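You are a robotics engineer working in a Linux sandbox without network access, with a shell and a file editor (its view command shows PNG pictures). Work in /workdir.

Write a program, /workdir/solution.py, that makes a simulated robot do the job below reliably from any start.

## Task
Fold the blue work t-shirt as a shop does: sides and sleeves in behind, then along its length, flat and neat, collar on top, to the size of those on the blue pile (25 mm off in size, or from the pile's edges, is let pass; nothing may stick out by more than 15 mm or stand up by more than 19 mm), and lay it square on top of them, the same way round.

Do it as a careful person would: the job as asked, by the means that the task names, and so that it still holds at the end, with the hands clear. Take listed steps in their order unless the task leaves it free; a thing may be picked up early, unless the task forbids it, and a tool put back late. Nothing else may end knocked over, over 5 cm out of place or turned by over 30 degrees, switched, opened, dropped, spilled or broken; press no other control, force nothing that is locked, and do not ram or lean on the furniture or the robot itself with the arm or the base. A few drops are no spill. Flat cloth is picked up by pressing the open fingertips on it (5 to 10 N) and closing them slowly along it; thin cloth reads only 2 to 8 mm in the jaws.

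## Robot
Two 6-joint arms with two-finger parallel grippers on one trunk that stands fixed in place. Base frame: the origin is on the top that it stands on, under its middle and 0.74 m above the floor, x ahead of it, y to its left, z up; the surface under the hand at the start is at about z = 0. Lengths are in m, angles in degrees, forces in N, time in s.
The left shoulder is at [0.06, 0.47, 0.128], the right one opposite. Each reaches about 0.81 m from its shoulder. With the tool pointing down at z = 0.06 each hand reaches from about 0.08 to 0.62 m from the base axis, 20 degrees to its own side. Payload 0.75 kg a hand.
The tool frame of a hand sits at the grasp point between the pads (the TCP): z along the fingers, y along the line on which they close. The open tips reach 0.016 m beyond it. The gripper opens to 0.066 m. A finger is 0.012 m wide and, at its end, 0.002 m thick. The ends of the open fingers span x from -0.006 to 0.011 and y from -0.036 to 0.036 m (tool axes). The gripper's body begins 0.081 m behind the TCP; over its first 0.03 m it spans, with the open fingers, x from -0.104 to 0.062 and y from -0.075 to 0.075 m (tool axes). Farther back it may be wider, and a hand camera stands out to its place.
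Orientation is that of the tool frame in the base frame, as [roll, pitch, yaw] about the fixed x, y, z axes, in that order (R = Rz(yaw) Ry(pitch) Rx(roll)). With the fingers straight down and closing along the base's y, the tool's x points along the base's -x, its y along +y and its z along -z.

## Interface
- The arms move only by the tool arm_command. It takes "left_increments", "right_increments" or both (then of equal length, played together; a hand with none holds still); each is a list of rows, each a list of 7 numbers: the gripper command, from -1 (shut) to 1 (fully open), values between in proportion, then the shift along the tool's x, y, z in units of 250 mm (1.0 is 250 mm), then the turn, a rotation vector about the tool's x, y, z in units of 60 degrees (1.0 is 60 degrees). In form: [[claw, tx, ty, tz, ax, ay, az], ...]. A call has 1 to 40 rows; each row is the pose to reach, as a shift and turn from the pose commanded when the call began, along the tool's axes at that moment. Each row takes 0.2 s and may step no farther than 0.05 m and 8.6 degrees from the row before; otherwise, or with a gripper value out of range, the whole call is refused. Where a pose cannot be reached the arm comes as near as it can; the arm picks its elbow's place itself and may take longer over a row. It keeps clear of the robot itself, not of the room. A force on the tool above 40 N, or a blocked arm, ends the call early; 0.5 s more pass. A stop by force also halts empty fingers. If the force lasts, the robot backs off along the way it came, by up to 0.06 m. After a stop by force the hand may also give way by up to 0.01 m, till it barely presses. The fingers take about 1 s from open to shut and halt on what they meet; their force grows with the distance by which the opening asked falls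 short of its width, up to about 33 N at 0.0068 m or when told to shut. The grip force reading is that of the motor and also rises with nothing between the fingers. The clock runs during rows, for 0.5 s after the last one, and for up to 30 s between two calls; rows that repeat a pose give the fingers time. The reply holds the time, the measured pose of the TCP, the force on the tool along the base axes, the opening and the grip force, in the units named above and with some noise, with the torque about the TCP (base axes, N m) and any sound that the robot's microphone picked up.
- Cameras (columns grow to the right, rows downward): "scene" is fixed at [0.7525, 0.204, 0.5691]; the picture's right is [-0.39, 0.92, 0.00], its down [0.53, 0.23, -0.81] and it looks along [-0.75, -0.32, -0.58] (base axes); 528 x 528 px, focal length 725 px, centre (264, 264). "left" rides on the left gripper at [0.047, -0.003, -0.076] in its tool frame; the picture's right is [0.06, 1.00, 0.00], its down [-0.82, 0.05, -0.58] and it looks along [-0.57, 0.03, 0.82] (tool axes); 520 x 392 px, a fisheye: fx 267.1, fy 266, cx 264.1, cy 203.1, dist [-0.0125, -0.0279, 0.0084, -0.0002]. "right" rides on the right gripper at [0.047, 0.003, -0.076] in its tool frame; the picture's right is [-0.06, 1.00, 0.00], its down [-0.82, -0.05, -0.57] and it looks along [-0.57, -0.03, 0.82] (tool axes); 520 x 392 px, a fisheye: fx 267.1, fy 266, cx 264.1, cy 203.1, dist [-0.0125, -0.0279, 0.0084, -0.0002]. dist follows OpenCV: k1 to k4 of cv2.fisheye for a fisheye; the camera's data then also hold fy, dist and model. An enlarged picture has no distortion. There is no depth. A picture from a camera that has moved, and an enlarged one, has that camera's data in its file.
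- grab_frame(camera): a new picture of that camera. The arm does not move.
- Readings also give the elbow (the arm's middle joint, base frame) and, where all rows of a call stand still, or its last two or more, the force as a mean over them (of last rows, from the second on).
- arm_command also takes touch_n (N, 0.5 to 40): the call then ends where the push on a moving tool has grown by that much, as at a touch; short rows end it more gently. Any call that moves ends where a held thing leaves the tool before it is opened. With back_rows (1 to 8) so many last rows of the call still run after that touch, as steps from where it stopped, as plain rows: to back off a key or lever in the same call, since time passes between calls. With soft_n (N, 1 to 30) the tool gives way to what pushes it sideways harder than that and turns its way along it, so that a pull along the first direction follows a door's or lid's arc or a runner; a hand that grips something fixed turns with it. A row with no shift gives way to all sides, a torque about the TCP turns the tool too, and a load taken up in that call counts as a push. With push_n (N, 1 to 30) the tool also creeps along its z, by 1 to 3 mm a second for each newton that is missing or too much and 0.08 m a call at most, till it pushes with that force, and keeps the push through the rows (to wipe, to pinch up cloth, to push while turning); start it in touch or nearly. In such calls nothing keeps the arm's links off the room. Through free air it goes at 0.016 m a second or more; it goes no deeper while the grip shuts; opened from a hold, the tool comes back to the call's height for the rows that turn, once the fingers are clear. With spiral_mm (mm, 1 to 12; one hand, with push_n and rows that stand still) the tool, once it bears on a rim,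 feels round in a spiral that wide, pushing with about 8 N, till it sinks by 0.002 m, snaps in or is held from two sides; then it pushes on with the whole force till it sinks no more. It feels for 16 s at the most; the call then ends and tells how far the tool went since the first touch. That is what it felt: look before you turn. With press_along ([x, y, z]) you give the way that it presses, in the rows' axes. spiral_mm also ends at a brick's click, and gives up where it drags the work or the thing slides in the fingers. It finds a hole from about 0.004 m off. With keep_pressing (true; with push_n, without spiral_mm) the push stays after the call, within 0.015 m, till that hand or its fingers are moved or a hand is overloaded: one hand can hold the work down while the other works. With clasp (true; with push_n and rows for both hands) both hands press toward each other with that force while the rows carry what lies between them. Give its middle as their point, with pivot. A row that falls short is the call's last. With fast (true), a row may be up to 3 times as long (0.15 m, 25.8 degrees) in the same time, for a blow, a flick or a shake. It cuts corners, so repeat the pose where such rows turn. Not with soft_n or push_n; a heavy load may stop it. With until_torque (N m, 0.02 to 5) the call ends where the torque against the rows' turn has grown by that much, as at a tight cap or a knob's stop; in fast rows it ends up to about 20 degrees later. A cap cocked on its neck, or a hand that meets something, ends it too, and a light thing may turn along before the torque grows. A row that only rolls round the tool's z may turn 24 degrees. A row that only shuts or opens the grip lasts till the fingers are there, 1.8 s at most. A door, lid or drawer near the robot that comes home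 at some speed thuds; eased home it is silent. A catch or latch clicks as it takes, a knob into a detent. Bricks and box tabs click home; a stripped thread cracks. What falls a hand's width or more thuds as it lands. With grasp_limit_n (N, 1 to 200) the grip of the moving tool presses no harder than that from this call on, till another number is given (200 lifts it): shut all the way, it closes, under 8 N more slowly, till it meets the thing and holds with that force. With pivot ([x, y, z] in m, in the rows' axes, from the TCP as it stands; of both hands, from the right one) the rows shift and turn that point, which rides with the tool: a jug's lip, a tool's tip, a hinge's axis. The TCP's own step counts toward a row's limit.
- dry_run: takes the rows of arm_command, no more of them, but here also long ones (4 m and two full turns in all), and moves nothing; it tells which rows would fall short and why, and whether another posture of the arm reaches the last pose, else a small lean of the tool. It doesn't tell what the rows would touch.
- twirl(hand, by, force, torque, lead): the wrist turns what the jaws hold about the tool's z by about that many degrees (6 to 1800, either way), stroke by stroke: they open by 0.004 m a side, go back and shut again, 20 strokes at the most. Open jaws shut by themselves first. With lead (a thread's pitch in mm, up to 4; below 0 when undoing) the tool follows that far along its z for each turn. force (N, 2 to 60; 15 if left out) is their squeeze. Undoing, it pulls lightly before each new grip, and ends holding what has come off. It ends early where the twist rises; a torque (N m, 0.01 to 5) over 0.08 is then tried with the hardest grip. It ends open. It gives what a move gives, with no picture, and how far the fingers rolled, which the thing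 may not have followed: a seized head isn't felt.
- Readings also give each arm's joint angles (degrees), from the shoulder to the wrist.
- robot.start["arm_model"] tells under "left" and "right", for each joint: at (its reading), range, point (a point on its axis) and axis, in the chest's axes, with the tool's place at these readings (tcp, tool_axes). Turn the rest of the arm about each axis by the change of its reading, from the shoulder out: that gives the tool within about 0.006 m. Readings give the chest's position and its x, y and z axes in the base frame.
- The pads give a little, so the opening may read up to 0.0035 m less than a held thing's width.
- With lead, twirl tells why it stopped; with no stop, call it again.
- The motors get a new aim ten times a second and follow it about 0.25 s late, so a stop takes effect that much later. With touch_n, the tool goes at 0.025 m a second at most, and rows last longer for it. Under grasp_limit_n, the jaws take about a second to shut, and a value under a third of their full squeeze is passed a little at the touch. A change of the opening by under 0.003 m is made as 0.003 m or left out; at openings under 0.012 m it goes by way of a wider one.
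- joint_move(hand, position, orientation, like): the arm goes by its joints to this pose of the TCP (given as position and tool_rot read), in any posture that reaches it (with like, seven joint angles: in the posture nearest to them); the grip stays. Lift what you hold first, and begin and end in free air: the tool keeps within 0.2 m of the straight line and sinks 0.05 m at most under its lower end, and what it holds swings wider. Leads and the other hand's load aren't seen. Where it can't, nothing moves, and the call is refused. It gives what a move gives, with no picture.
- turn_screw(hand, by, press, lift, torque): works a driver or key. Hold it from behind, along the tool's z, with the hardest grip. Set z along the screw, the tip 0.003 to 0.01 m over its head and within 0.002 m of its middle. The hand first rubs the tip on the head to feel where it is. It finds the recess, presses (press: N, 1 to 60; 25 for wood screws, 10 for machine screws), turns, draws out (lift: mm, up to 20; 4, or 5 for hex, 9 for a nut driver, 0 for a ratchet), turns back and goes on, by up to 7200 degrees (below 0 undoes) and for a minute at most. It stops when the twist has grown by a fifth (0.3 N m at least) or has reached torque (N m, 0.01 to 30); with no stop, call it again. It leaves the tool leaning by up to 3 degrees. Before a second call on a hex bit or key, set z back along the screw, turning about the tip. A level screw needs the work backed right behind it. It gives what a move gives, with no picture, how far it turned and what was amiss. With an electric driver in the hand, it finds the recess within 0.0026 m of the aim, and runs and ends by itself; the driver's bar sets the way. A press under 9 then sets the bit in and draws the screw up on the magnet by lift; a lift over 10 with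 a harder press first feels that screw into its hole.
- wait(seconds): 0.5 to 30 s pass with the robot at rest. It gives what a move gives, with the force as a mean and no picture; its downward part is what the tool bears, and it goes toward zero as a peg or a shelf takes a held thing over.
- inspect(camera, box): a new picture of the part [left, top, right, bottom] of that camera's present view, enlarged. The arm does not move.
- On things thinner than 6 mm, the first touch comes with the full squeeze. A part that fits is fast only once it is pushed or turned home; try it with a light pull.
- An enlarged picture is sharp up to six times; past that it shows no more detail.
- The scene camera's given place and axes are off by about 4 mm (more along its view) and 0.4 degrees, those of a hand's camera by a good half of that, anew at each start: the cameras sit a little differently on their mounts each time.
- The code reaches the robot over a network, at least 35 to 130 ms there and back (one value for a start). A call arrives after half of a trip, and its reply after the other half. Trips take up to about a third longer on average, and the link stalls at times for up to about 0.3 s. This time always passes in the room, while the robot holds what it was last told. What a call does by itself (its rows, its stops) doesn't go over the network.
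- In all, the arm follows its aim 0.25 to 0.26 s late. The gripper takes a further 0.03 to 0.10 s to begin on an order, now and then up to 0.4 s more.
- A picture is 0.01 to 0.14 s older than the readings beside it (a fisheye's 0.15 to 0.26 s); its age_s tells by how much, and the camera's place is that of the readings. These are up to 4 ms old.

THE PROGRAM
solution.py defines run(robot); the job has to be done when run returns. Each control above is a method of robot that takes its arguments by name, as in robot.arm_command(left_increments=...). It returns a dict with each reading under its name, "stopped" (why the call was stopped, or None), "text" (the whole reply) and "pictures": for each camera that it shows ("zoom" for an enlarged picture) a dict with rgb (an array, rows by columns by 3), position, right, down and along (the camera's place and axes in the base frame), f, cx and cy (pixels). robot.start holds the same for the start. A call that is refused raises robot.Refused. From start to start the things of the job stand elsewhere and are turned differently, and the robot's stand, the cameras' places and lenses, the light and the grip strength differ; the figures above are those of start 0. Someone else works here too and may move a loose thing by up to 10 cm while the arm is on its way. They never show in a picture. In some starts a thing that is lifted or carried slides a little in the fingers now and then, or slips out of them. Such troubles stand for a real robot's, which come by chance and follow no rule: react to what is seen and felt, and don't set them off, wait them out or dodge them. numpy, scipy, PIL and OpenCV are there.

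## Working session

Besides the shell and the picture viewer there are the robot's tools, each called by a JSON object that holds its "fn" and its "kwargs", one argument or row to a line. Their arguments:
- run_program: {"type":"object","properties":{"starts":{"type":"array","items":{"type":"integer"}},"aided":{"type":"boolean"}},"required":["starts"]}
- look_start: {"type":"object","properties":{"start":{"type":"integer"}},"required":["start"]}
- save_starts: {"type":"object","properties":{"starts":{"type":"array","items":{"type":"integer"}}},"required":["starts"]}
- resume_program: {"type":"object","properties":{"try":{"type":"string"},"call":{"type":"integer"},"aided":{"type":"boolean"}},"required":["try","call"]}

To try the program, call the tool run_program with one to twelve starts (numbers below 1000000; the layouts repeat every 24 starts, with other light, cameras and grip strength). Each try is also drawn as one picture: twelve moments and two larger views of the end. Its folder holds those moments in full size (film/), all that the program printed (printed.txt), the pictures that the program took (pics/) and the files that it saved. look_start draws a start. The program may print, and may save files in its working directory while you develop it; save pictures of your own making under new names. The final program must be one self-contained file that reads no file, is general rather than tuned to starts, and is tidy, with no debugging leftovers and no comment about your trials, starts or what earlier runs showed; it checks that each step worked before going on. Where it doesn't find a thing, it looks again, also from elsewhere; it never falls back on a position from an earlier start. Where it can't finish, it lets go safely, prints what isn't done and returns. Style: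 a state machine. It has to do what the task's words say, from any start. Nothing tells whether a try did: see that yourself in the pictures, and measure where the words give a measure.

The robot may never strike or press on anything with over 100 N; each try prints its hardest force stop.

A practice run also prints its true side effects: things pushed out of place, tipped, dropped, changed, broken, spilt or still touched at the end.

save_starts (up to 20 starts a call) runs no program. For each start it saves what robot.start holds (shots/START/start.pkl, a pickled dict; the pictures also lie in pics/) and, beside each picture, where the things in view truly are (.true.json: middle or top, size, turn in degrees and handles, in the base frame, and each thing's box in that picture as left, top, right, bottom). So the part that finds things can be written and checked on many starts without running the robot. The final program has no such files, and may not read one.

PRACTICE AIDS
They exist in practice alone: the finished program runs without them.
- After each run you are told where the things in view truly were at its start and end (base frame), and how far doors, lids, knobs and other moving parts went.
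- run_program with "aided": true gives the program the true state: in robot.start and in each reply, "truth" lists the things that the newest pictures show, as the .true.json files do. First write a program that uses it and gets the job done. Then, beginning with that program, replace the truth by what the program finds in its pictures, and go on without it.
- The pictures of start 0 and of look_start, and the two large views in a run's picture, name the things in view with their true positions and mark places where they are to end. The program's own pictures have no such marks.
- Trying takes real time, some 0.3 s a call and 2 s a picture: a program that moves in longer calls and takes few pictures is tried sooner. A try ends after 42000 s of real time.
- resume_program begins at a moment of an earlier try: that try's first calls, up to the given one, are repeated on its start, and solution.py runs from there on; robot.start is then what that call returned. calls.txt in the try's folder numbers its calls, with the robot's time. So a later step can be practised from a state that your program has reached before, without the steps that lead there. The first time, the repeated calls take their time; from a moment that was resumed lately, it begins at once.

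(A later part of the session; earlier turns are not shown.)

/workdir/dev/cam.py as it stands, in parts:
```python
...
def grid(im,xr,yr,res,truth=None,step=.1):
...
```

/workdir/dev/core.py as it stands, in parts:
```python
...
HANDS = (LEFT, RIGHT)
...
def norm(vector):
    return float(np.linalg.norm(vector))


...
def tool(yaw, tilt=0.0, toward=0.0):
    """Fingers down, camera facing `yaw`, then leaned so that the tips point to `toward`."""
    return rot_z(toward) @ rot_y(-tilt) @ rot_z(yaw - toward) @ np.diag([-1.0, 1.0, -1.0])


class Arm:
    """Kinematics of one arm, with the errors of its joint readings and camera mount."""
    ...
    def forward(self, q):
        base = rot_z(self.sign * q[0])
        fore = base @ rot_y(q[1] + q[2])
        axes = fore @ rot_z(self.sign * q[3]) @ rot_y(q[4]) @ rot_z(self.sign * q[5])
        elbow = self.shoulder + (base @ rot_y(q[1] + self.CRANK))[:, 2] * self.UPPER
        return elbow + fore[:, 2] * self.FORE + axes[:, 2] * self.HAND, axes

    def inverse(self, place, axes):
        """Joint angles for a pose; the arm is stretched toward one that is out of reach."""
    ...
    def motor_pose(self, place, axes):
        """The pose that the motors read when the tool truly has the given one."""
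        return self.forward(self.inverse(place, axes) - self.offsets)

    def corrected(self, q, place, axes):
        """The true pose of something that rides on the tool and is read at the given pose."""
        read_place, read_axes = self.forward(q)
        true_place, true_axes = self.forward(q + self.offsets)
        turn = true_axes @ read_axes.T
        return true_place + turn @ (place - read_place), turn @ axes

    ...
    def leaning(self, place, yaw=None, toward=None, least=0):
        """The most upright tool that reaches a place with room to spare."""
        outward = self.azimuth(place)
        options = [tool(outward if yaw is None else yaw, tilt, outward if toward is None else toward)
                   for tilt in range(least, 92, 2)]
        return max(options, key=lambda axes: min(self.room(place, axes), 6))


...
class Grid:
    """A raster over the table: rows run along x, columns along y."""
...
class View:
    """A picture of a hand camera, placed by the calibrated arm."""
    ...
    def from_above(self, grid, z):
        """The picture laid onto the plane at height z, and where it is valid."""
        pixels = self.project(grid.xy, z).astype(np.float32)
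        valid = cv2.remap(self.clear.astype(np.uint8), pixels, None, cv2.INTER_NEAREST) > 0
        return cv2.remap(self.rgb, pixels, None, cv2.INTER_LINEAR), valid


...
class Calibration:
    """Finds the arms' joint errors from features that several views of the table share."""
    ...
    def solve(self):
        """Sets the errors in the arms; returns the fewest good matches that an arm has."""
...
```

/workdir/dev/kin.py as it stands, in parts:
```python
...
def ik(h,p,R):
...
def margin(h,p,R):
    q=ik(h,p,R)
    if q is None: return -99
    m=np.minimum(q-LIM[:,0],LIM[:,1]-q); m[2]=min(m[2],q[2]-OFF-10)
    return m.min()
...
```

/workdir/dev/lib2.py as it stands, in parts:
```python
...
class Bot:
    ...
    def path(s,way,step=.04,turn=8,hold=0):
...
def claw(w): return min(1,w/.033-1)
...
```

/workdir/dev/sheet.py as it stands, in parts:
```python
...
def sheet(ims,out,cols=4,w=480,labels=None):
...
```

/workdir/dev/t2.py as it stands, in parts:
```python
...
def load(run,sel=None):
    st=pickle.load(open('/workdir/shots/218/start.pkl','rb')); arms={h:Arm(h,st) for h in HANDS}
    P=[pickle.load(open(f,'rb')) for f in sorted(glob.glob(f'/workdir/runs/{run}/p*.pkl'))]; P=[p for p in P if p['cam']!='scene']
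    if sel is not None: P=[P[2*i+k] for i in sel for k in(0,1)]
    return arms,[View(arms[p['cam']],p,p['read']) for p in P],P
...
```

```bash
cd /workdir && cat > dev/motion.py <<'E'
from core import *


# ------------------------------------------------------------------ motion

class Failed(Exception):
    """A step did not work."""


def claw_for(opening):
    return float(np.clip(opening / 0.033 - 1, -1, 1))


def tip_offset(axes):
    """From the TCP to the point between the finger tips that touches a level surface first."""
    corners = np.array([[-0.005, 0, 0.016], [0.006, 0, 0.016]]) @ axes.T
    weights = np.exp(-(corners[:, 2] - corners[:, 2].min()) / 0.001)
    return weights @ corners / weights.sum()


class Hands:
    """Moves the hands through true poses, and takes their pictures."""

    STEP, TURN = 0.048, 8.4

    def __init__(self, robot):
        self.robot, self.reading = robot, robot.start
        self.arm = {hand: Arm(hand, robot.start) for hand in HANDS}
        self.aim = {hand: self._read(hand) for hand in HANDS}
        self.claw = {hand: claw_for(self.opening(hand)) for hand in HANDS}

    def _read(self, hand):
        turn = Rotation.from_euler("xyz", self.reading[hand + "_tool_rot"], degrees=True)
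        return np.array(self.reading[hand + "_position"]), turn.as_matrix()

    def pose(self, hand):
        arm = self.arm[hand]
        return arm.corrected(arm.joints(self.reading), *self._read(hand))

    def tip(self, hand):
        place, axes = self.pose(hand)
        return place + tip_offset(axes)

    def lag(self, hand):
        """How far the tool rests from its command."""
        return self._read(hand)[0] - self.aim[hand][0]

    def opening(self, hand):
        return self.reading[hand + "_gripper_width"]

    def look(self, hand):
        reply = self.robot.grab_frame(camera=hand)
        return View(self.arm[hand], reply["pictures"][hand], self.reading)

    def move(self, *stops, step=STEP, rest=0, openings=None):
        """Each stop maps hands to (place of the tips, axes). Returns why it ended early, or None."""
        for hand, opening in (openings or {}).items():
            self.claw[hand] = claw_for(opening)
        hands = [hand for hand in HANDS if any(hand in stop for stop in stops)]
        here, rows = {hand: self.aim[hand] for hand in hands}, []
        for stop in stops:
            there = dict(here)
            for hand, (tip, axes) in stop.items():
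                there[hand] = self.arm[hand].motor_pose(tip - tip_offset(axes), axes)
            rows += self._between(here, there, step)
            here = there
        return self._play(rows + [here] * rest)

    def grip(self, openings):
        for hand, opening in openings.items():
            self.claw[hand] = claw_for(opening)
        return self._play([{hand: self.aim[hand] for hand in openings}])

    def _between(self, here, there, step):
        """Rows along straight lines; a wide swing of a joint goes by way of its middle."""
        joints = {hand: (self.arm[hand].inverse(*here[hand]), self.arm[hand].inverse(*there[hand])) for hand in here}
        if max(np.abs(a - b).max() for a, b in joints.values()) > 130:
            half = {hand: ((here[hand][0] + there[hand][0]) / 2, self.arm[hand].forward((a + b) / 2)[1])
                    for hand, (a, b) in joints.items()}
            return self._straight(here, half, step) + self._straight(half, there, step)
        return self._straight(here, there, step)

    def _straight(self, here, there, step):
        shift = {hand: there[hand][0] - here[hand][0] for hand in here}
        turn = {hand: Rotation.from_matrix(here[hand][1].T @ there[hand][1]).as_rotvec() for hand in here}
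        count = int(max(max(norm(shift[hand]) / step, np.degrees(norm(turn[hand])) / self.TURN) for hand in here)) + 1
        return [{hand: (here[hand][0] + shift[hand] * part,
                        here[hand][1] @ Rotation.from_rotvec(turn[hand] * part).as_matrix()) for hand in here}
                for part in np.arange(1, count + 1) / count]

    def _play(self, rows):
        for first in range(0, len(rows), 40):
            batch, increments = rows[first:first + 40], {}
            for hand in batch[0]:
                place, axes = self.aim[hand]
                increments[hand + "_increments"] = [
                    [self.claw[hand], *(axes.T @ (row[hand][0] - place) / 0.25).tolist(),
                     *(Rotation.from_matrix(axes.T @ row[hand][1]).as_rotvec(degrees=True) / 60).tolist()]
                    for row in batch]
            self.reading = self.robot.arm_command(**increments)
            stopped = self.reading["stopped"]
            self.aim.update({hand: self._read(hand) for hand in batch[0]} if stopped else batch[-1])
            if stopped:
                return stopped
        return None
E
cat > dev/rec.py <<'E'
"""dev-only recorder around the robot: logs calls, saves pictures with truth"""
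import pickle,time,numpy as np,os
np.set_printoptions(precision=3,suppress=True,linewidth=200)
def log(*a):
    with open('log.txt','a') as f: print(*a,file=f)
def START(): return int(os.getcwd().split('start')[-1].split('_')[0])
class Rec:
    def __init__(s,robot):
        s._r=robot; s.start=robot.start; s.Refused=robot.Refused; s.n=0; s.k=0; s.t0=time.time(); s.last=robot.start; s.truth={}; s.tag=''; s.hist=[]; s.hands=None
        s._note(robot.start)
    def _note(s,r):
        for t in r.get('truth') or []:
            s.truth['shirt' if 'neck' in t else ('top' if t['centre'][2]>.02 else 'low') if 'folded' in t['name'] else t['name']]=t
    def __getattr__(s,name):
        def call(**k):
            r=getattr(s._r,name)(**k); s.n+=1; s._note(r)
            if 'left_position' in r: s.last=r
            rd={k_:v for k_,v in s.last.items() if k_ not in('pictures','truth','arm_model')}
            if name=='arm_command':
                s.hist.append((s.n,s.tag,rd)); pickle.dump(s.hist,open('hist.pkl','wb'))
                log(f"[{s.n} t={r['time_s']} real={time.time()-s.t0:.0f}] {s.tag}",*[f"{h[0].upper()}{np.array(r[h+'_position'])} F{np.round(r[h+'_wrist_force']).astype(int)} w{r[h+'_gripper_width']:.4f}" for h in('left','right') if h+'_increments' in k],r['stopped'] or '')
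                extra=[l for l in r['text'].split('\n') if not l.startswith(('time_s','left','right','chest')) and l.strip()]
                if extra: log('     text:',' | '.join(extra)[:300])
            if name in('grab_frame','inspect'):
                p=dict(next(iter(r['pictures'].values()))); p.update(cam=k['camera'],read=rd,truth=r.get('truth'),n=s.n)
                if s.hands is not None: p['cal']={h:(a.offsets,a.mount) for h,a in s.hands.arm.items()}
                s.k+=1; pickle.dump(p,open(f"p{s.k:03d}_{s.tag}_{k['camera']}.pkl",'wb'))
            return r
        return call
    def scene(s,tag=None):
        if tag: s.tag=tag
        s.grab_frame(camera='scene'); t=s.truth.get('shirt')
        if t: log('   truth',s.tag,'own',t['own_corners'],'N',t['neck'],'open',t['lies_open'],'top',t['top_z'],'corners',t['corners'])
E
cat > solution.py <<'E'
import sys; sys.path.insert(0,'/workdir/dev')
from motion import *
from rec import *
SURVEY = [(0.27, 0.38, 0.33, 20, 0), (0.38, 0.22, 0.27, 75, 0), (0.24, 0.20, 0.32, -15, 0), (0.26, 0.22, 0.18, -50, 24),
          (0.42, 0.18, 0.20, -125, 0), (0.33, 0.22, 0.43, -100, 0), (0.44, 0.40, 0.26, -85, 0), (0.48, 0.40, 0.17, -150, 0),
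          (0.46, 0.40, 0.24, 110, 0), (0.32, 0.40, 0.40, -55, 0)]
def run(robot):
    robot=Rec(robot); hands=Hands(robot); robot.hands=hands; views=[]; robot.tag='survey'
    for x,y,z,yaw,lean in SURVEY:
        stop={}
        for hand,arm in hands.arm.items():
            p=np.array([x,-arm.sign*y,z]); stop[hand]=(p,arm.leaning(p,-arm.sign*yaw,least=lean))
        hands.move(stop,rest=1); views+=[hands.look(h) for h in HANDS]
    robot.scene()
    t=time.process_time(); n=Calibration(list(hands.arm.values()),views).solve()
    pickle.dump({h:(a.offsets,a.mount) for h,a in hands.arm.items()},open('cal.pk','wb'))
    pickle.dump(robot.truth,open('truth.pk','wb'))
    log(n,time.process_time()-t,*[a.offsets for a in hands.arm.values()])
E
cat > dev/fake.py <<'E'
"""kinematic stand-in for the robot: checks rows and reach of a script without the simulator"""
import sys,os,pickle,json,glob,copy,importlib.util; sys.path.insert(0,'/workdir/dev')
import numpy as np
from scipy.spatial.transform import Rotation as Rot
from kin import *
class Fake:
    class Refused(Exception): pass
    def __init__(s,n):
        s.start=pickle.load(open(f'/workdir/shots/{n}/start.pkl','rb')); T={}
        for g in sorted(glob.glob(f'/workdir/shots/{n}/pics/*.true.json'),reverse=True):
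            for t in json.load(open(g))['things']: T[(t['name'],tuple(t['centre']))]=t
        s.start['truth']=sorted(T.values(),key=lambda t:'neck' not in t); s.r=copy.deepcopy(s.start); s.n=0
    def arm_command(s,**k):
        s.n+=1
        for h in('left','right'):
            rows=k.get(h+'_increments')
            if not rows: continue
            p=np.array(s.r[h+'_position']); R=Rot.from_euler('xyz',s.r[h+'_tool_rot'],degrees=True).as_matrix(); a=np.array(rows)
            P=p+a[:,1:4]*.25@R.T; Q=R@Rot.from_rotvec(a[:,4:]*60,degrees=True).as_matrix()
            q=[ik(h,x,y) for x,y in zip([p,*P],[R,*Q])]; m=[margin(h,x,y) for x,y in zip(P,Q)]
            if min(m)<0: print('  call',s.n,'margin',h,round(min(m),1),P[int(np.argmin(m))].round(3))
            for i in range(1,len(q)):
                if q[i] is not None and q[i-1] is not None and abs(q[i]-q[i-1]).max()>25: print('  call',s.n,'jump',h,q[i-1].round(),q[i].round(),P[i-1].round(2))
            s.r[h+'_position']=P[-1].tolist(); s.r[h+'_tool_rot']=Rot.from_matrix(Q[-1]).as_euler('xyz',degrees=True).tolist(); s.r[h+'_gripper_width']=max(.003,(a[-1,0]+1)*.033); n=len(rows)
            if q[-1] is not None: s.r[h+'_joint angles']=np.insert(q[-1],2,0).tolist()
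        s.r['time_s']=round(s.r['time_s']+n*.2+.6,1); s.r['stopped']=None
        return dict(s.r)
    def grab_frame(s,camera): return dict(s.r,pictures={camera:s.start['pictures'][camera]})
    def inspect(s,camera,box): return s.grab_frame(camera)
if __name__=='__main__':
    for n in sys.argv[1:]:
        d=f'/tmp/fake_start{n}'; os.system(f'rm -rf {d}; mkdir {d}'); os.chdir(d)
        sp=importlib.util.spec_from_file_location('sol','/workdir/solution.py'); m=importlib.util.module_from_spec(sp); sp.loader.exec_module(m)
        f=Fake(int(n)); print('==',n); m.run(f); print('time',f.r['time_s'])
E
python3 dev/fake.py 0 218; cat /tmp/fake_start0/log.txt | cut -c1-150; python3 - <<'E'
import pickle,glob,numpy as np
P=np.array([[*s['left_position'],*s['right_position'],*s['left_tool_rot'],*s['right_tool_rot']] for s in (pickle.load(open(f,'rb')) for f in glob.glob('/workdir/shots/*/start.pkl'))])
print(len(P),P[:,:6].min(0),P[:,:6].max(0)); print(np.abs(P[:,6:]).min(0),np.abs(P[:,6:]).max(0))
E
```

```text
== 0
  call 6 margin left -2.2 [0.326 0.219 0.446]
  call 6 margin right -2.2 [ 0.326 -0.219  0.446]
[1 t=2.0 real=0] survey L[0.27  0.38  0.346] F[ 1 -1 -1] w0.0660 R[ 0.27  -0.38   0.346] F[ 1  1 -1] w0.0660 
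[4 t=4.2 real=0] survey L[0.38  0.22  0.286] F[ 1 -1 -1] w0.0660 R[ 0.38  -0.22   0.286] F[ 1  1 -1] w0.0660 
[7 t=7.2 real=0] survey L[0.24  0.2   0.336] F[ 1 -1 -1] w0.0660 R[ 0.24  -0.2    0.336] F[ 1  1 -1] w0.0660 
[10 t=9.2 real=0] survey L[0.259 0.221 0.197] F[ 1 -1 -1] w0.0660 R[ 0.259 -0.221  0.197] F[ 1  1 -1] w0.0660 
[13 t=12.0 real=0] survey L[0.42  0.18  0.216] F[ 1 -1 -1] w0.0660 R[ 0.42  -0.18   0.216] F[ 1  1 -1] w0.0660 
[16 t=14.0 real=0] survey L[0.326 0.219 0.446] F[ 1 -1 -1] w0.0660 R[ 0.326 -0.219  0.446] F[ 1  1 -1] w0.0660 
[19 t=16.0 real=0] survey L[0.44  0.4   0.276] F[ 1 -1 -1] w0.0660 R[ 0.44  -0.4    0.276] F[ 1  1 -1] w0.0660 
[22 t=18.4 real=0] survey L[0.48  0.4   0.186] F[ 1 -1 -1] w0.0660 R[ 0.48  -0.4    0.186] F[ 1  1 -1] w0.0660 
[25 t=25.6 real=0] survey L[0.46  0.4   0.256] F[ 1 -1 -1] w0.0660 R[ 0.46  -0.4    0.256] F[ 1  1 -1] w0.0660 
[28 t=30.4 real=0] survey L[0.32  0.399 0.416] F[ 1 -1 -1] w0.0660 R[ 0.32  -0.399  0.416] F[ 1  1 -1] w0.0660 
   truth survey own [[0.582, 0.14, 0.012], [0.514, -0.009, 0.002], [0.292, -0.217, 0.008], [0.379, 0.031, 0.035]] N [0.323, -0.238, 0.002] open 0.23 t
104 [ 0.2758 -0.0029  0.2021  0.2457 -0.5027  0.217 ] [ 0.3969  0.4711  0.2992  0.3965 -0.0588  0.3545]
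[179.    0.3 179.6 179.1   0.4 179.7] [180.    0.9 180.  180.    0.9 180. ]/workdir/dev/core.py:280: RuntimeWarning: invalid value encountered in divide
  normal /= np.linalg.norm(normal, axis=1, keepdims=True)
Traceback (most recent call last):
  File "/workdir/dev/fake.py", line 34, in <module>
    f=Fake(int(n)); print('==',n); m.run(f); print('time',f.r['time_s'])
                                   ~~~~~^^^
  File "/workdir/solution.py", line 15, in run
    t=time.process_time(); n=Calibration(list(hands.arm.values()),views).solve()
                             ~~~~~~~~~~~~~~~~~~~~~~~~~~~~~~~~~~~~~~~~~~~~~~~~~^^
  File "/workdir/dev/core.py", line 224, in solve
    errors = least_squares(self._residuals, errors, args=(scale,), max_nfev=12).x
             ~~~~~~~~~~~~~^^^^^^^^^^^^^^^^^^^^^^^^^^^^^^^^^^^^^^^^^^^^^^^^^^^^^
ValueError: Residuals are not finite in the initial point.
```

```bash
cd /workdir && python3 - <<'E'
s=open('dev/core.py').read()
s=s.replace("normal /= np.linalg.norm(normal, axis=1, keepdims=True)","normal /= np.linalg.norm(normal, axis=1, keepdims=True) + 1e-9")
open('dev/core.py','w').write(s)
s=open('dev/motion.py').read()
s=s.replace("""        self.aim = {hand: self._read(hand) for hand in HANDS}
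""","""        self.aim = {hand: self._read(hand) for hand in HANDS}
        for hand, (place, axes) in self.aim.items():
            if np.abs(axes - tool(0)).max() < 0.025:  # a hand that is told to point down sags a little
                self.aim[hand] = place, tool(0)
""")
open('dev/motion.py','w').write(s)
s=open('solution.py').read()
s=s.replace("(0.33, 0.22, 0.43, -100, 0)","(0.32, 0.23, 0.40, -100, 0)").replace("(0.46, 0.40, 0.24, 110, 0), (0.32, 0.40, 0.40, -55, 0)","(0.32, 0.40, 0.40, -55, 0), (0.46, 0.40, 0.24, 100, 0)")
open('solution.py','w').write(s)
E
```

```text
(no output)
```

{"fn": "run_program", "kwargs": {
  "starts": [0,1,2,3,4,5,6,7,8,9,10,11],
  "aided": true
}}

```text
start 0: the program ran to its end; ended at 28 s after 31 calls; force stops 0; side effects: none; picture: runs/017_start0/film.png
truly, at the start (base frame, m): blue work t-shirt middle [0.36, -0.041, 0.021], its own corners (two of the hem, then the upper outer ends) [[0.582, 0.14, 0.012], [0.514, -0.009, 0.002], [0.292, -0.217, 0.008], [0.379, 0.031, 0.035]], the middle of its top edge [0.323, -0.238, 0.002], 23% lying open; folded blue work t-shirt middle [0.388, 0.42, 0.029], turned 89.0 degrees; folded blue work t-shirt middle [0.372, 0.419, 0.009], turned 86.0 degrees
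truly, at the end (base frame, m): blue work t-shirt middle [0.36, -0.041, 0.021], its own corners (two of the hem, then the upper outer ends) [[0.582, 0.14, 0.012], [0.514, -0.009, 0.002], [0.292, -0.217, 0.008], [0.379, 0.031, 0.035]], the middle of its top edge [0.323, -0.238, 0.002], 23% lying open; folded blue work t-shirt middle [0.388, 0.42, 0.029], turned 89.0 degrees; folded blue work t-shirt middle [0.372, 0.419, 0.009], turned 86.0 degrees

start 1: the program ran to its end; ended at 28 s after 31 calls; force stops 0; side effects: none; picture: runs/017_start1/film.png
truly, at the start (base frame, m): blue work t-shirt middle [0.394, -0.159, 0.021], its own corners (two of the hem, then the upper outer ends) [[0.595, 0.046, 0.012], [0.543, -0.11, 0.002], [0.345, -0.341, 0.008], [0.405, -0.085, 0.035]], the middle of its top edge [0.379, -0.359, 0.002], 23% lying open
truly, at the end (base frame, m): blue work t-shirt middle [0.394, -0.159, 0.021], its own corners (two of the hem, then the upper outer ends) [[0.595, 0.046, 0.012], [0.543, -0.11, 0.002], [0.345, -0.341, 0.008], [0.405, -0.085, 0.035]], the middle of its top edge [0.379, -0.359, 0.002], 23% lying open; folded blue work t-shirt middle [0.37, 0.449, 0.029], turned 89.0 degrees; folded blue work t-shirt middle [0.353, 0.447, 0.009], turned 86.0 degrees

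start 2: the program ran to its end; ended at 28 s after 31 calls; force stops 0; side effects: none; picture: runs/017_start2/film.png
truly, at the start (base frame, m): blue work t-shirt middle [0.35, -0.206, 0.021], its own corners (two of the hem, then the upper outer ends) [[0.51, 0.032, 0.012], [0.488, -0.131, 0.002], [0.335, -0.394, 0.008], [0.347, -0.131, 0.035]], the middle of its top edge [0.371, -0.405, 0.002], 23% lying open; folded blue work t-shirt middle [0.347, 0.246, 0.029], turned 102.0 degrees; folded blue work t-shirt middle [0.334, 0.234, 0.009], turned 100.0 degrees
truly, at the end (base frame, m): blue work t-shirt middle [0.35, -0.206, 0.021], its own corners (two of the hem, then the upper outer ends) [[0.51, 0.032, 0.012], [0.488, -0.131, 0.002], [0.335, -0.394, 0.008], [0.347, -0.131, 0.035]], the middle of its top edge [0.371, -0.405, 0.002], 23% lying open; folded blue work t-shirt middle [0.347, 0.246, 0.029], turned 102.0 degrees; folded blue work t-shirt middle [0.334, 0.234, 0.009], turned 100.0 degrees

start 3: the program ran to its end; ended at 27 s after 31 calls; force stops 0; side effects: none; picture: runs/017_start3/film.png
truly, at the start (base frame, m): blue work t-shirt middle [0.333, -0.264, 0.021], its own corners (two of the hem, then the upper outer ends) [[0.562, -0.092, 0.012], [0.488, -0.238, 0.002], [0.258, -0.437, 0.008], [0.354, -0.193, 0.035]], the middle of its top edge [0.288, -0.46, 0.002], 23% lying open; folded blue work t-shirt middle [0.358, 0.295, 0.029], turned 103.0 degrees; folded blue work t-shirt middle [0.345, 0.283, 0.009], turned 100.0 degrees
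truly, at the end (base frame, m): blue work t-shirt middle [0.333, -0.264, 0.021], its own corners (two of the hem, then the upper outer ends) [[0.562, -0.092, 0.012], [0.488, -0.238, 0.002], [0.258, -0.437, 0.008], [0.354, -0.193, 0.035]], the middle of its top edge [0.288, -0.46, 0.002], 23% lying open; folded blue work t-shirt middle [0.358, 0.295, 0.029], turned 103.0 degrees; folded blue work t-shirt middle [0.345, 0.283, 0.009], turned 100.0 degrees

start 4: the program ran to its end; ended at 28 s after 31 calls; force stops 0; side effects: none; picture: runs/017_start4/film.png
truly, at the start (base frame, m): blue work t-shirt middle [0.377, 0.007, 0.021], its own corners (two of the hem, then the upper outer ends) [[0.539, 0.243, 0.012], [0.516, 0.081, 0.002], [0.361, -0.181, 0.008], [0.374, 0.081, 0.035]], the middle of its top edge [0.396, -0.193, 0.002], 23% lying open; folded blue work t-shirt middle [0.386, 0.565, 0.029], turned 96.0 degrees; folded blue work t-shirt middle [0.372, 0.553, 0.009], turned 93.0 degrees
truly, at the end (base frame, m): blue work t-shirt middle [0.377, 0.007, 0.021], its own corners (two of the hem, then the upper outer ends) [[0.539, 0.243, 0.012], [0.516, 0.081, 0.002], [0.361, -0.181, 0.008], [0.374, 0.081, 0.035]], the middle of its top edge [0.396, -0.193, 0.002], 23% lying open; folded blue work t-shirt middle [0.386, 0.565, 0.029], turned 96.0 degrees; folded blue work t-shirt middle [0.372, 0.553, 0.009], turned 93.0 degrees; worktop oil bottle middle [0.545, -0.775, 0.052], turned 90.0 degrees

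start 5: the program ran to its end; ended at 28 s after 31 calls; force stops 0; side effects: none; picture: runs/017_start5/film.png
truly, at the start (base frame, m): blue work t-shirt middle [0.324, -0.014, 0.021], its own corners (two of the hem, then the upper outer ends) [[0.427, 0.254, 0.012], [0.442, 0.091, 0.002], [0.353, -0.2, 0.008], [0.305, 0.058, 0.035]], the middle of its top edge [0.39, -0.203, 0.002], 23% lying open
truly, at the end (base frame, m): blue work t-shirt middle [0.324, -0.014, 0.021], its own corners (two of the hem, then the upper outer ends) [[0.427, 0.254, 0.012], [0.442, 0.091, 0.002], [0.353, -0.2, 0.008], [0.305, 0.058, 0.035]], the middle of its top edge [0.39, -0.203, 0.002], 23% lying open; folded blue work t-shirt middle [0.376, 0.601, 0.029], turned 97.0 degrees; folded blue work t-shirt middle [0.361, 0.587, 0.009], turned 94.0 degrees; worktop oil bottle middle [0.545, -0.775, 0.052], turned 90.0 degrees

start 6: the program ran to its end; ended at 29 s after 31 calls; force stops 0; side effects: none; picture: runs/017_start6/film.png
truly, at the start (base frame, m): blue work t-shirt middle [0.307, -0.012, 0.021], its own corners (two of the hem, then the upper outer ends) [[0.547, 0.145, 0.012], [0.464, 0.004, 0.002], [0.221, -0.179, 0.008], [0.333, 0.058, 0.035]], the middle of its top edge [0.249, -0.204, 0.002], 23% lying open; folded blue work t-shirt middle [0.371, 0.451, 0.029], turned 98.0 degrees; folded blue work t-shirt middle [0.357, 0.436, 0.009], turned 96.0 degrees
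truly, at the end (base frame, m): blue work t-shirt middle [0.307, -0.012, 0.021], its own corners (two of the hem, then the upper outer ends) [[0.547, 0.145, 0.012], [0.464, 0.004, 0.002], [0.221, -0.179, 0.008], [0.333, 0.058, 0.035]], the middle of its top edge [0.249, -0.204, 0.002], 23% lying open; folded blue work t-shirt middle [0.371, 0.451, 0.029], turned 98.0 degrees; folded blue work t-shirt middle [0.357, 0.436, 0.009], turned 96.0 degrees

start 7: the program ran to its end; ended at 27 s after 31 calls; force stops 0; side effects: none; picture: runs/017_start7/film.png
truly, at the start (base frame, m): blue work t-shirt middle [0.324, -0.201, 0.021], its own corners (two of the hem, then the upper outer ends) [[0.496, 0.028, 0.012], [0.466, -0.133, 0.002], [0.3, -0.389, 0.008], [0.325, -0.127, 0.035]], the middle of its top edge [0.335, -0.402, 0.002], 23% lying open; folded blue work t-shirt middle [0.292, 0.234, 0.029], turned 81.0 degrees; folded blue work t-shirt middle [0.276, 0.234, 0.009], turned 79.0 degrees
truly, at the end (base frame, m): blue work t-shirt middle [0.324, -0.201, 0.021], its own corners (two of the hem, then the upper outer ends) [[0.496, 0.028, 0.012], [0.466, -0.133, 0.002], [0.3, -0.389, 0.008], [0.325, -0.127, 0.035]], the middle of its top edge [0.335, -0.402, 0.002], 23% lying open; folded blue work t-shirt middle [0.292, 0.234, 0.029], turned 81.0 degrees; folded blue work t-shirt middle [0.276, 0.234, 0.009], turned 79.0 degrees

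start 8: the program ran to its end; ended at 29 s after 31 calls; force stops 0; side effects: none; picture: runs/017_start8/film.png
truly, at the start (base frame, m): blue work t-shirt middle [0.356, -0.064, 0.021], its own corners (two of the hem, then the upper outer ends) [[0.577, 0.119, 0.012], [0.51, -0.031, 0.002], [0.29, -0.241, 0.008], [0.374, 0.008, 0.035]], the middle of its top edge [0.321, -0.262, 0.002], 23% lying open
truly, at the end (base frame, m): blue work t-shirt middle [0.356, -0.064, 0.021], its own corners (two of the hem, then the upper outer ends) [[0.577, 0.119, 0.012], [0.51, -0.031, 0.002], [0.29, -0.241, 0.008], [0.374, 0.008, 0.035]], the middle of its top edge [0.321, -0.262, 0.002], 23% lying open; folded blue work t-shirt middle [0.407, 0.389, 0.029], turned 87.0 degrees; folded blue work t-shirt middle [0.391, 0.389, 0.009], turned 85.0 degrees

start 9: the program ran to its end; ended at 27 s after 31 calls; force stops 0; side effects: none; picture: runs/017_start9/film.png
truly, at the start (base frame, m): blue work t-shirt middle [0.347, 0.067, 0.021], its own corners (two of the hem, then the upper outer ends) [[0.515, 0.299, 0.012], [0.487, 0.137, 0.002], [0.326, -0.121, 0.008], [0.346, 0.141, 0.035]], the middle of its top edge [0.361, -0.133, 0.002], 23% lying open; folded blue work t-shirt middle [0.375, 0.541, 0.029], turned 92.0 degrees
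truly, at the end (base frame, m): blue work t-shirt middle [0.347, 0.067, 0.021], its own corners (two of the hem, then the upper outer ends) [[0.515, 0.299, 0.012], [0.487, 0.137, 0.002], [0.326, -0.121, 0.008], [0.346, 0.141, 0.035]], the middle of its top edge [0.361, -0.133, 0.002], 23% lying open; folded blue work t-shirt middle [0.375, 0.541, 0.029], turned 92.0 degrees; folded blue work t-shirt middle [0.36, 0.535, 0.009], turned 90.0 degrees; worktop oil bottle middle [0.545, -0.775, 0.052], turned 90.0 degrees

start 10: the program ran to its end; ended at 29 s after 31 calls; force stops 0; side effects: none; picture: runs/017_start10/film.png
truly, at the start (base frame, m): blue work t-shirt middle [0.288, 0.01, 0.021], its own corners (two of the hem, then the upper outer ends) [[0.459, 0.239, 0.012], [0.429, 0.078, 0.002], [0.264, -0.178, 0.008], [0.289, 0.084, 0.035]], the middle of its top edge [0.3, -0.191, 0.002], 23% lying open; folded blue work t-shirt middle [0.379, 0.45, 0.029], turned 91.0 degrees; folded blue work t-shirt middle [0.361, 0.445, 0.009], turned 89.0 degrees
truly, at the end (base frame, m): blue work t-shirt middle [0.288, 0.01, 0.021], its own corners (two of the hem, then the upper outer ends) [[0.459, 0.239, 0.012], [0.429, 0.078, 0.002], [0.264, -0.178, 0.008], [0.289, 0.084, 0.035]], the middle of its top edge [0.3, -0.191, 0.002], 23% lying open; folded blue work t-shirt middle [0.379, 0.45, 0.029], turned 91.0 degrees; folded blue work t-shirt middle [0.361, 0.445, 0.009], turned 89.0 degrees

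start 11: the program ran to its end; ended at 28 s after 31 calls; force stops 0; side effects: none; picture: runs/017_start11/film.png
truly, at the start (base frame, m): blue work t-shirt middle [0.317, -0.177, 0.021], its own corners (two of the hem, then the upper outer ends) [[0.507, 0.038, 0.012], [0.463, -0.121, 0.002], [0.277, -0.361, 0.008], [0.323, -0.103, 0.035]], the middle of its top edge [0.311, -0.378, 0.002], 23% lying open; folded blue work t-shirt middle [0.368, 0.313, 0.029], turned 71.0 degrees; folded blue work t-shirt middle [0.354, 0.304, 0.009], turned 69.0 degrees
truly, at the end (base frame, m): blue work t-shirt middle [0.317, -0.177, 0.021], its own corners (two of the hem, then the upper outer ends) [[0.507, 0.038, 0.012], [0.463, -0.121, 0.002], [0.277, -0.361, 0.008], [0.323, -0.103, 0.035]], the middle of its top edge [0.311, -0.378, 0.002], 23% lying open; folded blue work t-shirt middle [0.368, 0.313, 0.029], turned 71.0 degrees; folded blue work t-shirt middle [0.354, 0.304, 0.009], turned 69.0 degrees
```

{"fn": "run_program", "kwargs": {
  "starts": [12,13,14,17,19,21,22,23],
  "aided": true
}}

```text
start 12: the program ran to its end; ended at 29 s after 31 calls; force stops 0; side effects: none; picture: runs/018_start12/film.png
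truly, at the start (base frame, m): blue work t-shirt middle [0.326, 0.031, 0.021], its own corners (two of the hem, then the upper outer ends) [[0.489, 0.267, 0.012], [0.465, 0.104, 0.002], [0.309, -0.157, 0.008], [0.324, 0.105, 0.035]], the middle of its top edge [0.344, -0.169, 0.002], 23% lying open
truly, at the end (base frame, m): blue work t-shirt middle [0.326, 0.031, 0.021], its own corners (two of the hem, then the upper outer ends) [[0.489, 0.267, 0.012], [0.465, 0.104, 0.002], [0.309, -0.157, 0.008], [0.324, 0.105, 0.035]], the middle of its top edge [0.344, -0.169, 0.002], 23% lying open; folded blue work t-shirt middle [0.388, 0.527, 0.029], turned 87.0 degrees; folded blue work t-shirt middle [0.372, 0.528, 0.009], turned 84.0 degrees

start 13: the program ran to its end; ended at 30 s after 31 calls; force stops 0; side effects: none; picture: runs/018_start13/film.png
truly, at the start (base frame, m): blue work t-shirt middle [0.313, -0.267, 0.021], its own corners (two of the hem, then the upper outer ends) [[0.459, -0.021, 0.012], [0.446, -0.184, 0.002], [0.309, -0.456, 0.008], [0.305, -0.193, 0.035]], the middle of its top edge [0.345, -0.465, 0.002], 23% lying open; folded blue work t-shirt middle [0.363, 0.326, 0.029], turned 80.0 degrees; folded blue work t-shirt middle [0.348, 0.324, 0.009], turned 77.0 degrees
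truly, at the end (base frame, m): blue work t-shirt middle [0.313, -0.267, 0.021], its own corners (two of the hem, then the upper outer ends) [[0.459, -0.021, 0.012], [0.446, -0.184, 0.002], [0.309, -0.456, 0.008], [0.305, -0.193, 0.035]], the middle of its top edge [0.345, -0.465, 0.002], 23% lying open; folded blue work t-shirt middle [0.363, 0.326, 0.029], turned 80.0 degrees; folded blue work t-shirt middle [0.348, 0.324, 0.009], turned 77.0 degrees

start 14: the program ran to its end; ended at 28 s after 31 calls; force stops 0; side effects: none; picture: runs/018_start14/film.png
truly, at the start (base frame, m): blue work t-shirt middle [0.347, -0.236, 0.021], its own corners (two of the hem, then the upper outer ends) [[0.593, -0.089, 0.012], [0.504, -0.227, 0.002], [0.254, -0.4, 0.008], [0.376, -0.168, 0.035]], the middle of its top edge [0.282, -0.426, 0.002], 23% lying open; folded blue work t-shirt middle [0.319, 0.23, 0.029], turned 85.0 degrees; folded blue work t-shirt middle [0.302, 0.233, 0.009], turned 82.0 degrees
truly, at the end (base frame, m): blue work t-shirt middle [0.347, -0.236, 0.021], its own corners (two of the hem, then the upper outer ends) [[0.593, -0.089, 0.012], [0.504, -0.227, 0.002], [0.254, -0.4, 0.008], [0.376, -0.168, 0.035]], the middle of its top edge [0.282, -0.426, 0.002], 23% lying open; folded blue work t-shirt middle [0.319, 0.23, 0.029], turned 85.0 degrees; folded blue work t-shirt middle [0.302, 0.233, 0.009], turned 82.0 degrees

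start 17: the program ran to its end; ended at 28 s after 31 calls; force stops 0; side effects: none; picture: runs/018_start17/film.png
truly, at the start (base frame, m): blue work t-shirt middle [0.348, -0.252, 0.021], its own corners (two of the hem, then the upper outer ends) [[0.606, -0.127, 0.012], [0.505, -0.256, 0.002], [0.241, -0.407, 0.008], [0.383, -0.186, 0.035]], the middle of its top edge [0.266, -0.435, 0.002], 23% lying open; folded blue work t-shirt middle [0.363, 0.292, 0.029], turned 85.0 degrees; folded blue work t-shirt middle [0.346, 0.295, 0.009], turned 83.0 degrees
truly, at the end (base frame, m): blue work t-shirt middle [0.348, -0.252, 0.021], its own corners (two of the hem, then the upper outer ends) [[0.606, -0.127, 0.012], [0.505, -0.256, 0.002], [0.241, -0.407, 0.008], [0.383, -0.186, 0.035]], the middle of its top edge [0.266, -0.435, 0.002], 23% lying open; folded blue work t-shirt middle [0.363, 0.292, 0.029], turned 85.0 degrees; folded blue work t-shirt middle [0.346, 0.295, 0.009], turned 83.0 degrees

start 19: the program ran to its end; ended at 28 s after 31 calls; force stops 0; side effects: none; picture: runs/018_start19/film.png
truly, at the start (base frame, m): blue work t-shirt middle [0.373, -0.006, 0.021], its own corners (two of the hem, then the upper outer ends) [[0.606, 0.161, 0.012], [0.529, 0.016, 0.002], [0.294, -0.178, 0.008], [0.396, 0.064, 0.035]], the middle of its top edge [0.324, -0.201, 0.002], 23% lying open; folded blue work t-shirt middle [0.362, 0.41, 0.029], turned 79.0 degrees; folded blue work t-shirt middle [0.346, 0.408, 0.009], turned 77.0 degrees
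truly, at the end (base frame, m): blue work t-shirt middle [0.373, -0.006, 0.021], its own corners (two of the hem, then the upper outer ends) [[0.606, 0.161, 0.012], [0.529, 0.016, 0.002], [0.294, -0.178, 0.008], [0.396, 0.064, 0.035]], the middle of its top edge [0.324, -0.201, 0.002], 23% lying open; folded blue work t-shirt middle [0.362, 0.41, 0.029], turned 79.0 degrees; folded blue work t-shirt middle [0.346, 0.408, 0.009], turned 77.0 degrees

start 21: the program ran to its end; ended at 27 s after 31 calls; force stops 0; side effects: none; picture: runs/018_start21/film.png
truly, at the start (base frame, m): blue work t-shirt middle [0.374, 0.018, 0.021], its own corners (two of the hem, then the upper outer ends) [[0.578, 0.22, 0.012], [0.524, 0.065, 0.002], [0.323, -0.164, 0.008], [0.386, 0.091, 0.035]], the middle of its top edge [0.356, -0.182, 0.002], 23% lying open
truly, at the end (base frame, m): blue work t-shirt middle [0.374, 0.018, 0.021], its own corners (two of the hem, then the upper outer ends) [[0.578, 0.22, 0.012], [0.524, 0.065, 0.002], [0.323, -0.164, 0.008], [0.386, 0.091, 0.035]], the middle of its top edge [0.356, -0.182, 0.002], 23% lying open; folded blue work t-shirt middle [0.393, 0.553, 0.029], turned 98.0 degrees; folded blue work t-shirt middle [0.379, 0.538, 0.009], turned 96.0 degrees

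start 22: the program ran to its end; ended at 27 s after 31 calls; force stops 0; side effects: none; picture: runs/018_start22/film.png
truly, at the start (base frame, m): blue work t-shirt middle [0.408, -0.001, 0.021], its own corners (two of the hem, then the upper outer ends) [[0.596, 0.216, 0.012], [0.554, 0.057, 0.002], [0.372, -0.186, 0.008], [0.414, 0.073, 0.035]], the middle of its top edge [0.406, -0.202, 0.002], 23% lying open; worktop oil bottle middle [0.545, -0.825, 0.052], turned 90.0 degrees
truly, at the end (base frame, m): blue work t-shirt middle [0.408, -0.001, 0.021], its own corners (two of the hem, then the upper outer ends) [[0.596, 0.216, 0.012], [0.554, 0.057, 0.002], [0.372, -0.186, 0.008], [0.414, 0.073, 0.035]], the middle of its top edge [0.406, -0.202, 0.002], 23% lying open; folded blue work t-shirt middle [0.356, 0.535, 0.029], turned 90.0 degrees; folded blue work t-shirt middle [0.339, 0.531, 0.009], turned 87.0 degrees

start 23: the program ran to its end; ended at 30 s after 31 calls; force stops 0; side effects: none; picture: runs/018_start23/film.png
truly, at the start (base frame, m): blue work t-shirt middle [0.361, -0.145, 0.021], its own corners (two of the hem, then the upper outer ends) [[0.605, 0.006, 0.012], [0.517, -0.133, 0.002], [0.27, -0.31, 0.008], [0.389, -0.076, 0.035]], the middle of its top edge [0.298, -0.335, 0.002], 23% lying open; folded blue work t-shirt middle [0.329, 0.21, 0.029], turned 81.0 degrees; folded blue work t-shirt middle [0.313, 0.21, 0.009], turned 79.0 degrees
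truly, at the end (base frame, m): blue work t-shirt middle [0.361, -0.145, 0.021], its own corners (two of the hem, then the upper outer ends) [[0.605, 0.006, 0.012], [0.517, -0.133, 0.002], [0.27, -0.31, 0.008], [0.389, -0.076, 0.035]], the middle of its top edge [0.298, -0.335, 0.002], 23% lying open; folded blue work t-shirt middle [0.329, 0.21, 0.029], turned 81.0 degrees; folded blue work t-shirt middle [0.313, 0.21, 0.009], turned 79.0 degrees
```

```bash
cd /workdir && cat > dev/data.py <<'E'
import sys,glob,pickle,time,os; sys.path.insert(0,'/workdir/dev')
from core import *
import cam
from sheet import sheet
np.set_printoptions(precision=3,suppress=True,linewidth=200)
ST=pickle.load(open('/workdir/shots/218/start.pkl','rb'))
def runs(keys): return [r for k in keys.split(',') for r in sorted(glob.glob(f'/workdir/runs/{k}'+('*' if '_' not in k else '')),key=lambda r:int(r.split('start')[-1].split('_')[0]))]
def name(run): return run.split('start')[-1]
def pics(run,tags=None,cams=HANDS):
    fs=[f for f in sorted(glob.glob(run+'/p*.pkl')) if f[:-4].split('_')[-1] in cams and (tags is None or os.path.basename(f).split('_')[1] in tags.split(','))]
    return [pickle.load(open(f,'rb')) for f in fs]
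def arms_of(run):
    arms={h:Arm(h,ST) for h in HANDS}
    cal=pickle.load(open(run+'/cal.pk','rb')) if os.path.exists(run+'/cal.pk') else pickle.load(open(sorted(glob.glob(run+'/p*.pkl'))[-1],'rb'))['cal']
    for h,(o,m) in cal.items(): arms[h].offsets,arms[h].mount=o,m
    return arms
def views(run,tags=None):
    arms=arms_of(run); P=pics(run,tags); T={}
    for p in P:
        for t in p.get('truth') or []: T['shirt' if 'neck' in t else ('top' if t['centre'][2]>.02 else 'low') if 'folded' in t['name'] else t['name']]=t
    return [View(arms[p['cam']],p,p['read']) for p in P],T
def fuse(V,G,z):
    s=0;w=1e-9
    for v in V:
        a,m=v.from_above(G,z); p=v.pose()[0]; d=np.sqrt(((G.xy-p[:2])**2).sum(-1)+(p[2]-z)**2); k=(m*((p[2]-z)/d**3)**2)[...,None]
        s=s+a*k; w=w+k
    return (s/w).astype(np.uint8)
E
for r in runs/01[78]_*; do echo -n "$r "; tail -1 $r/log.txt; grep -c text: $r/log.txt; done | paste - - | cut -c1-170; python3 - <<'E'
import sys; sys.path.insert(0,'/workdir/dev')
from data import *
ims=[];lab=[]
for r in runs('017_start2,017_start4,017_start5,017_start7,017_start9,017_start1,018_start12,018_start21,018_start22,017_start11'):
    V,T=views(r); xr,yr=(-.1,.7),(-.7,1.0); G=Grid(xr,yr,.0025)
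    ims.append(cam.grid(fuse(V,G,0),xr,yr,.0025,list(T.values()))); lab.append(name(r))
sheet(ims,'viz/s.png',2,680,lab)
E
```

```text
runs/017_start0 1155 14.651819116 [-1.163  0.293 -0.058  3.003  1.35   1.542] [ 0.832  0.398 -0.072 -2.029  0.669 -0.853]	0
runs/017_start1 356 14.444086087 [ 0.183  0.234 -0.064 -0.038  0.037  3.254] [-0.44  -0.25  -0.306  0.85   2.201  0.093]	0
runs/017_start10 1324 14.550513054 [-0.265 -0.285  0.088  0.853 -0.935 -0.456] [-0.433 -0.024  0.073  0.976 -1.14   4.531]	0
runs/017_start11 582 14.340313502 [-0.276  0.845 -0.43   2.378  0.989 -3.452] [-0.006  0.309  0.14  -1.61   3.471 -0.227]	0
runs/017_start2 1094 14.470826364 [-1.771  0.12   0.202  3.629 -0.133  0.248] [ 1.585  0.625 -0.153 -3.768 -3.072 -0.375]	0
runs/017_start3 587 13.854675387 [-0.349  0.249  0.065  1.73  -1.073 -1.257] [-1.018  0.306  0.073  2.387  0.037 -1.983]	0
runs/017_start4 1141 14.714542344 [-0.358 -0.171  0.001 -0.149  1.699  1.258] [ 0.833  0.046 -0.115 -1.25  -0.106 -2.184]	0
runs/017_start5 519 14.478282588 [-0.319  0.099 -0.292  0.314 -1.188  1.461] [ 0.215  0.039 -0.154  0.202 -2.191  1.31 ]	0
runs/017_start6 1459 14.383872448 [ 1.81   1.085 -0.535 -6.38   0.084  1.201] [ 0.027  0.024 -0.163  1.139 -0.981 -3.945]	0
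runs/017_start7 824 12.942349086999998 [ 0.468  0.176  0.153 -2.646  0.287  0.923] [ 0.214  0.223  0.198  0.779 -1.793 -1.389]	0
runs/017_start8 1086 15.013090136999999 [ 0.405  0.305 -0.051 -0.006 -0.767  1.243] [-1.884 -0.01   0.56   3.806  1.14  -3.815]	0
runs/017_start9 1399 14.081684457000001 [ 1.016  0.389  0.113 -3.719  1.339  0.936] [ 1.127  0.438 -0.317 -3.184  1.245 -1.195]	0
runs/018_start12 1416 14.637161406 [-0.855  0.346 -0.411  2.505  1.022  1.922] [ 0.064 -0.038 -0.199 -0.504  0.935  0.232]	0
runs/018_start13 728 13.954320015 [ 0.289  0.668  0.334 -1.251 -0.162 -0.768] [-1.389  0.052  0.18   5.153 -0.589  4.068]	0
runs/018_start14 800 14.117916337999999 [-0.482  0.043 -0.053  1.057 -0.796 -4.432] [ 0.382 -0.256 -0.333 -0.501 -0.241  1.885]	0
runs/018_start17 392 14.418081905 [ 0.729  0.413 -0.186 -1.172  0.744 -0.614] [-0.166  0.252 -0.137 -0.758  2.43  -1.806]	0
runs/018_start19 974 14.725231894 [-0.324  0.385  0.04  -0.552  1.207  2.652] [-0.958  0.143 -0.264  3.988 -0.982  4.429]	0
runs/018_start21 1006 14.743553516 [-0.376 -0.037 -0.266  2.492 -1.439 -3.719] [ 0.195 -0.205  0.423 -2.    -0.345  1.229]	0
runs/018_start22 1218 15.317449818 [-0.92   0.133 -0.275  2.656  2.527 -2.942] [-0.317  0.048  0.116  1.438  0.926 -0.432]	0
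runs/018_start23 920 13.855314775 [ 0.008  0.038  0.088  0.639 -0.549 -0.589] [-1.32  -0.219  0.032  3.639  0.303 -0.937]	0
```

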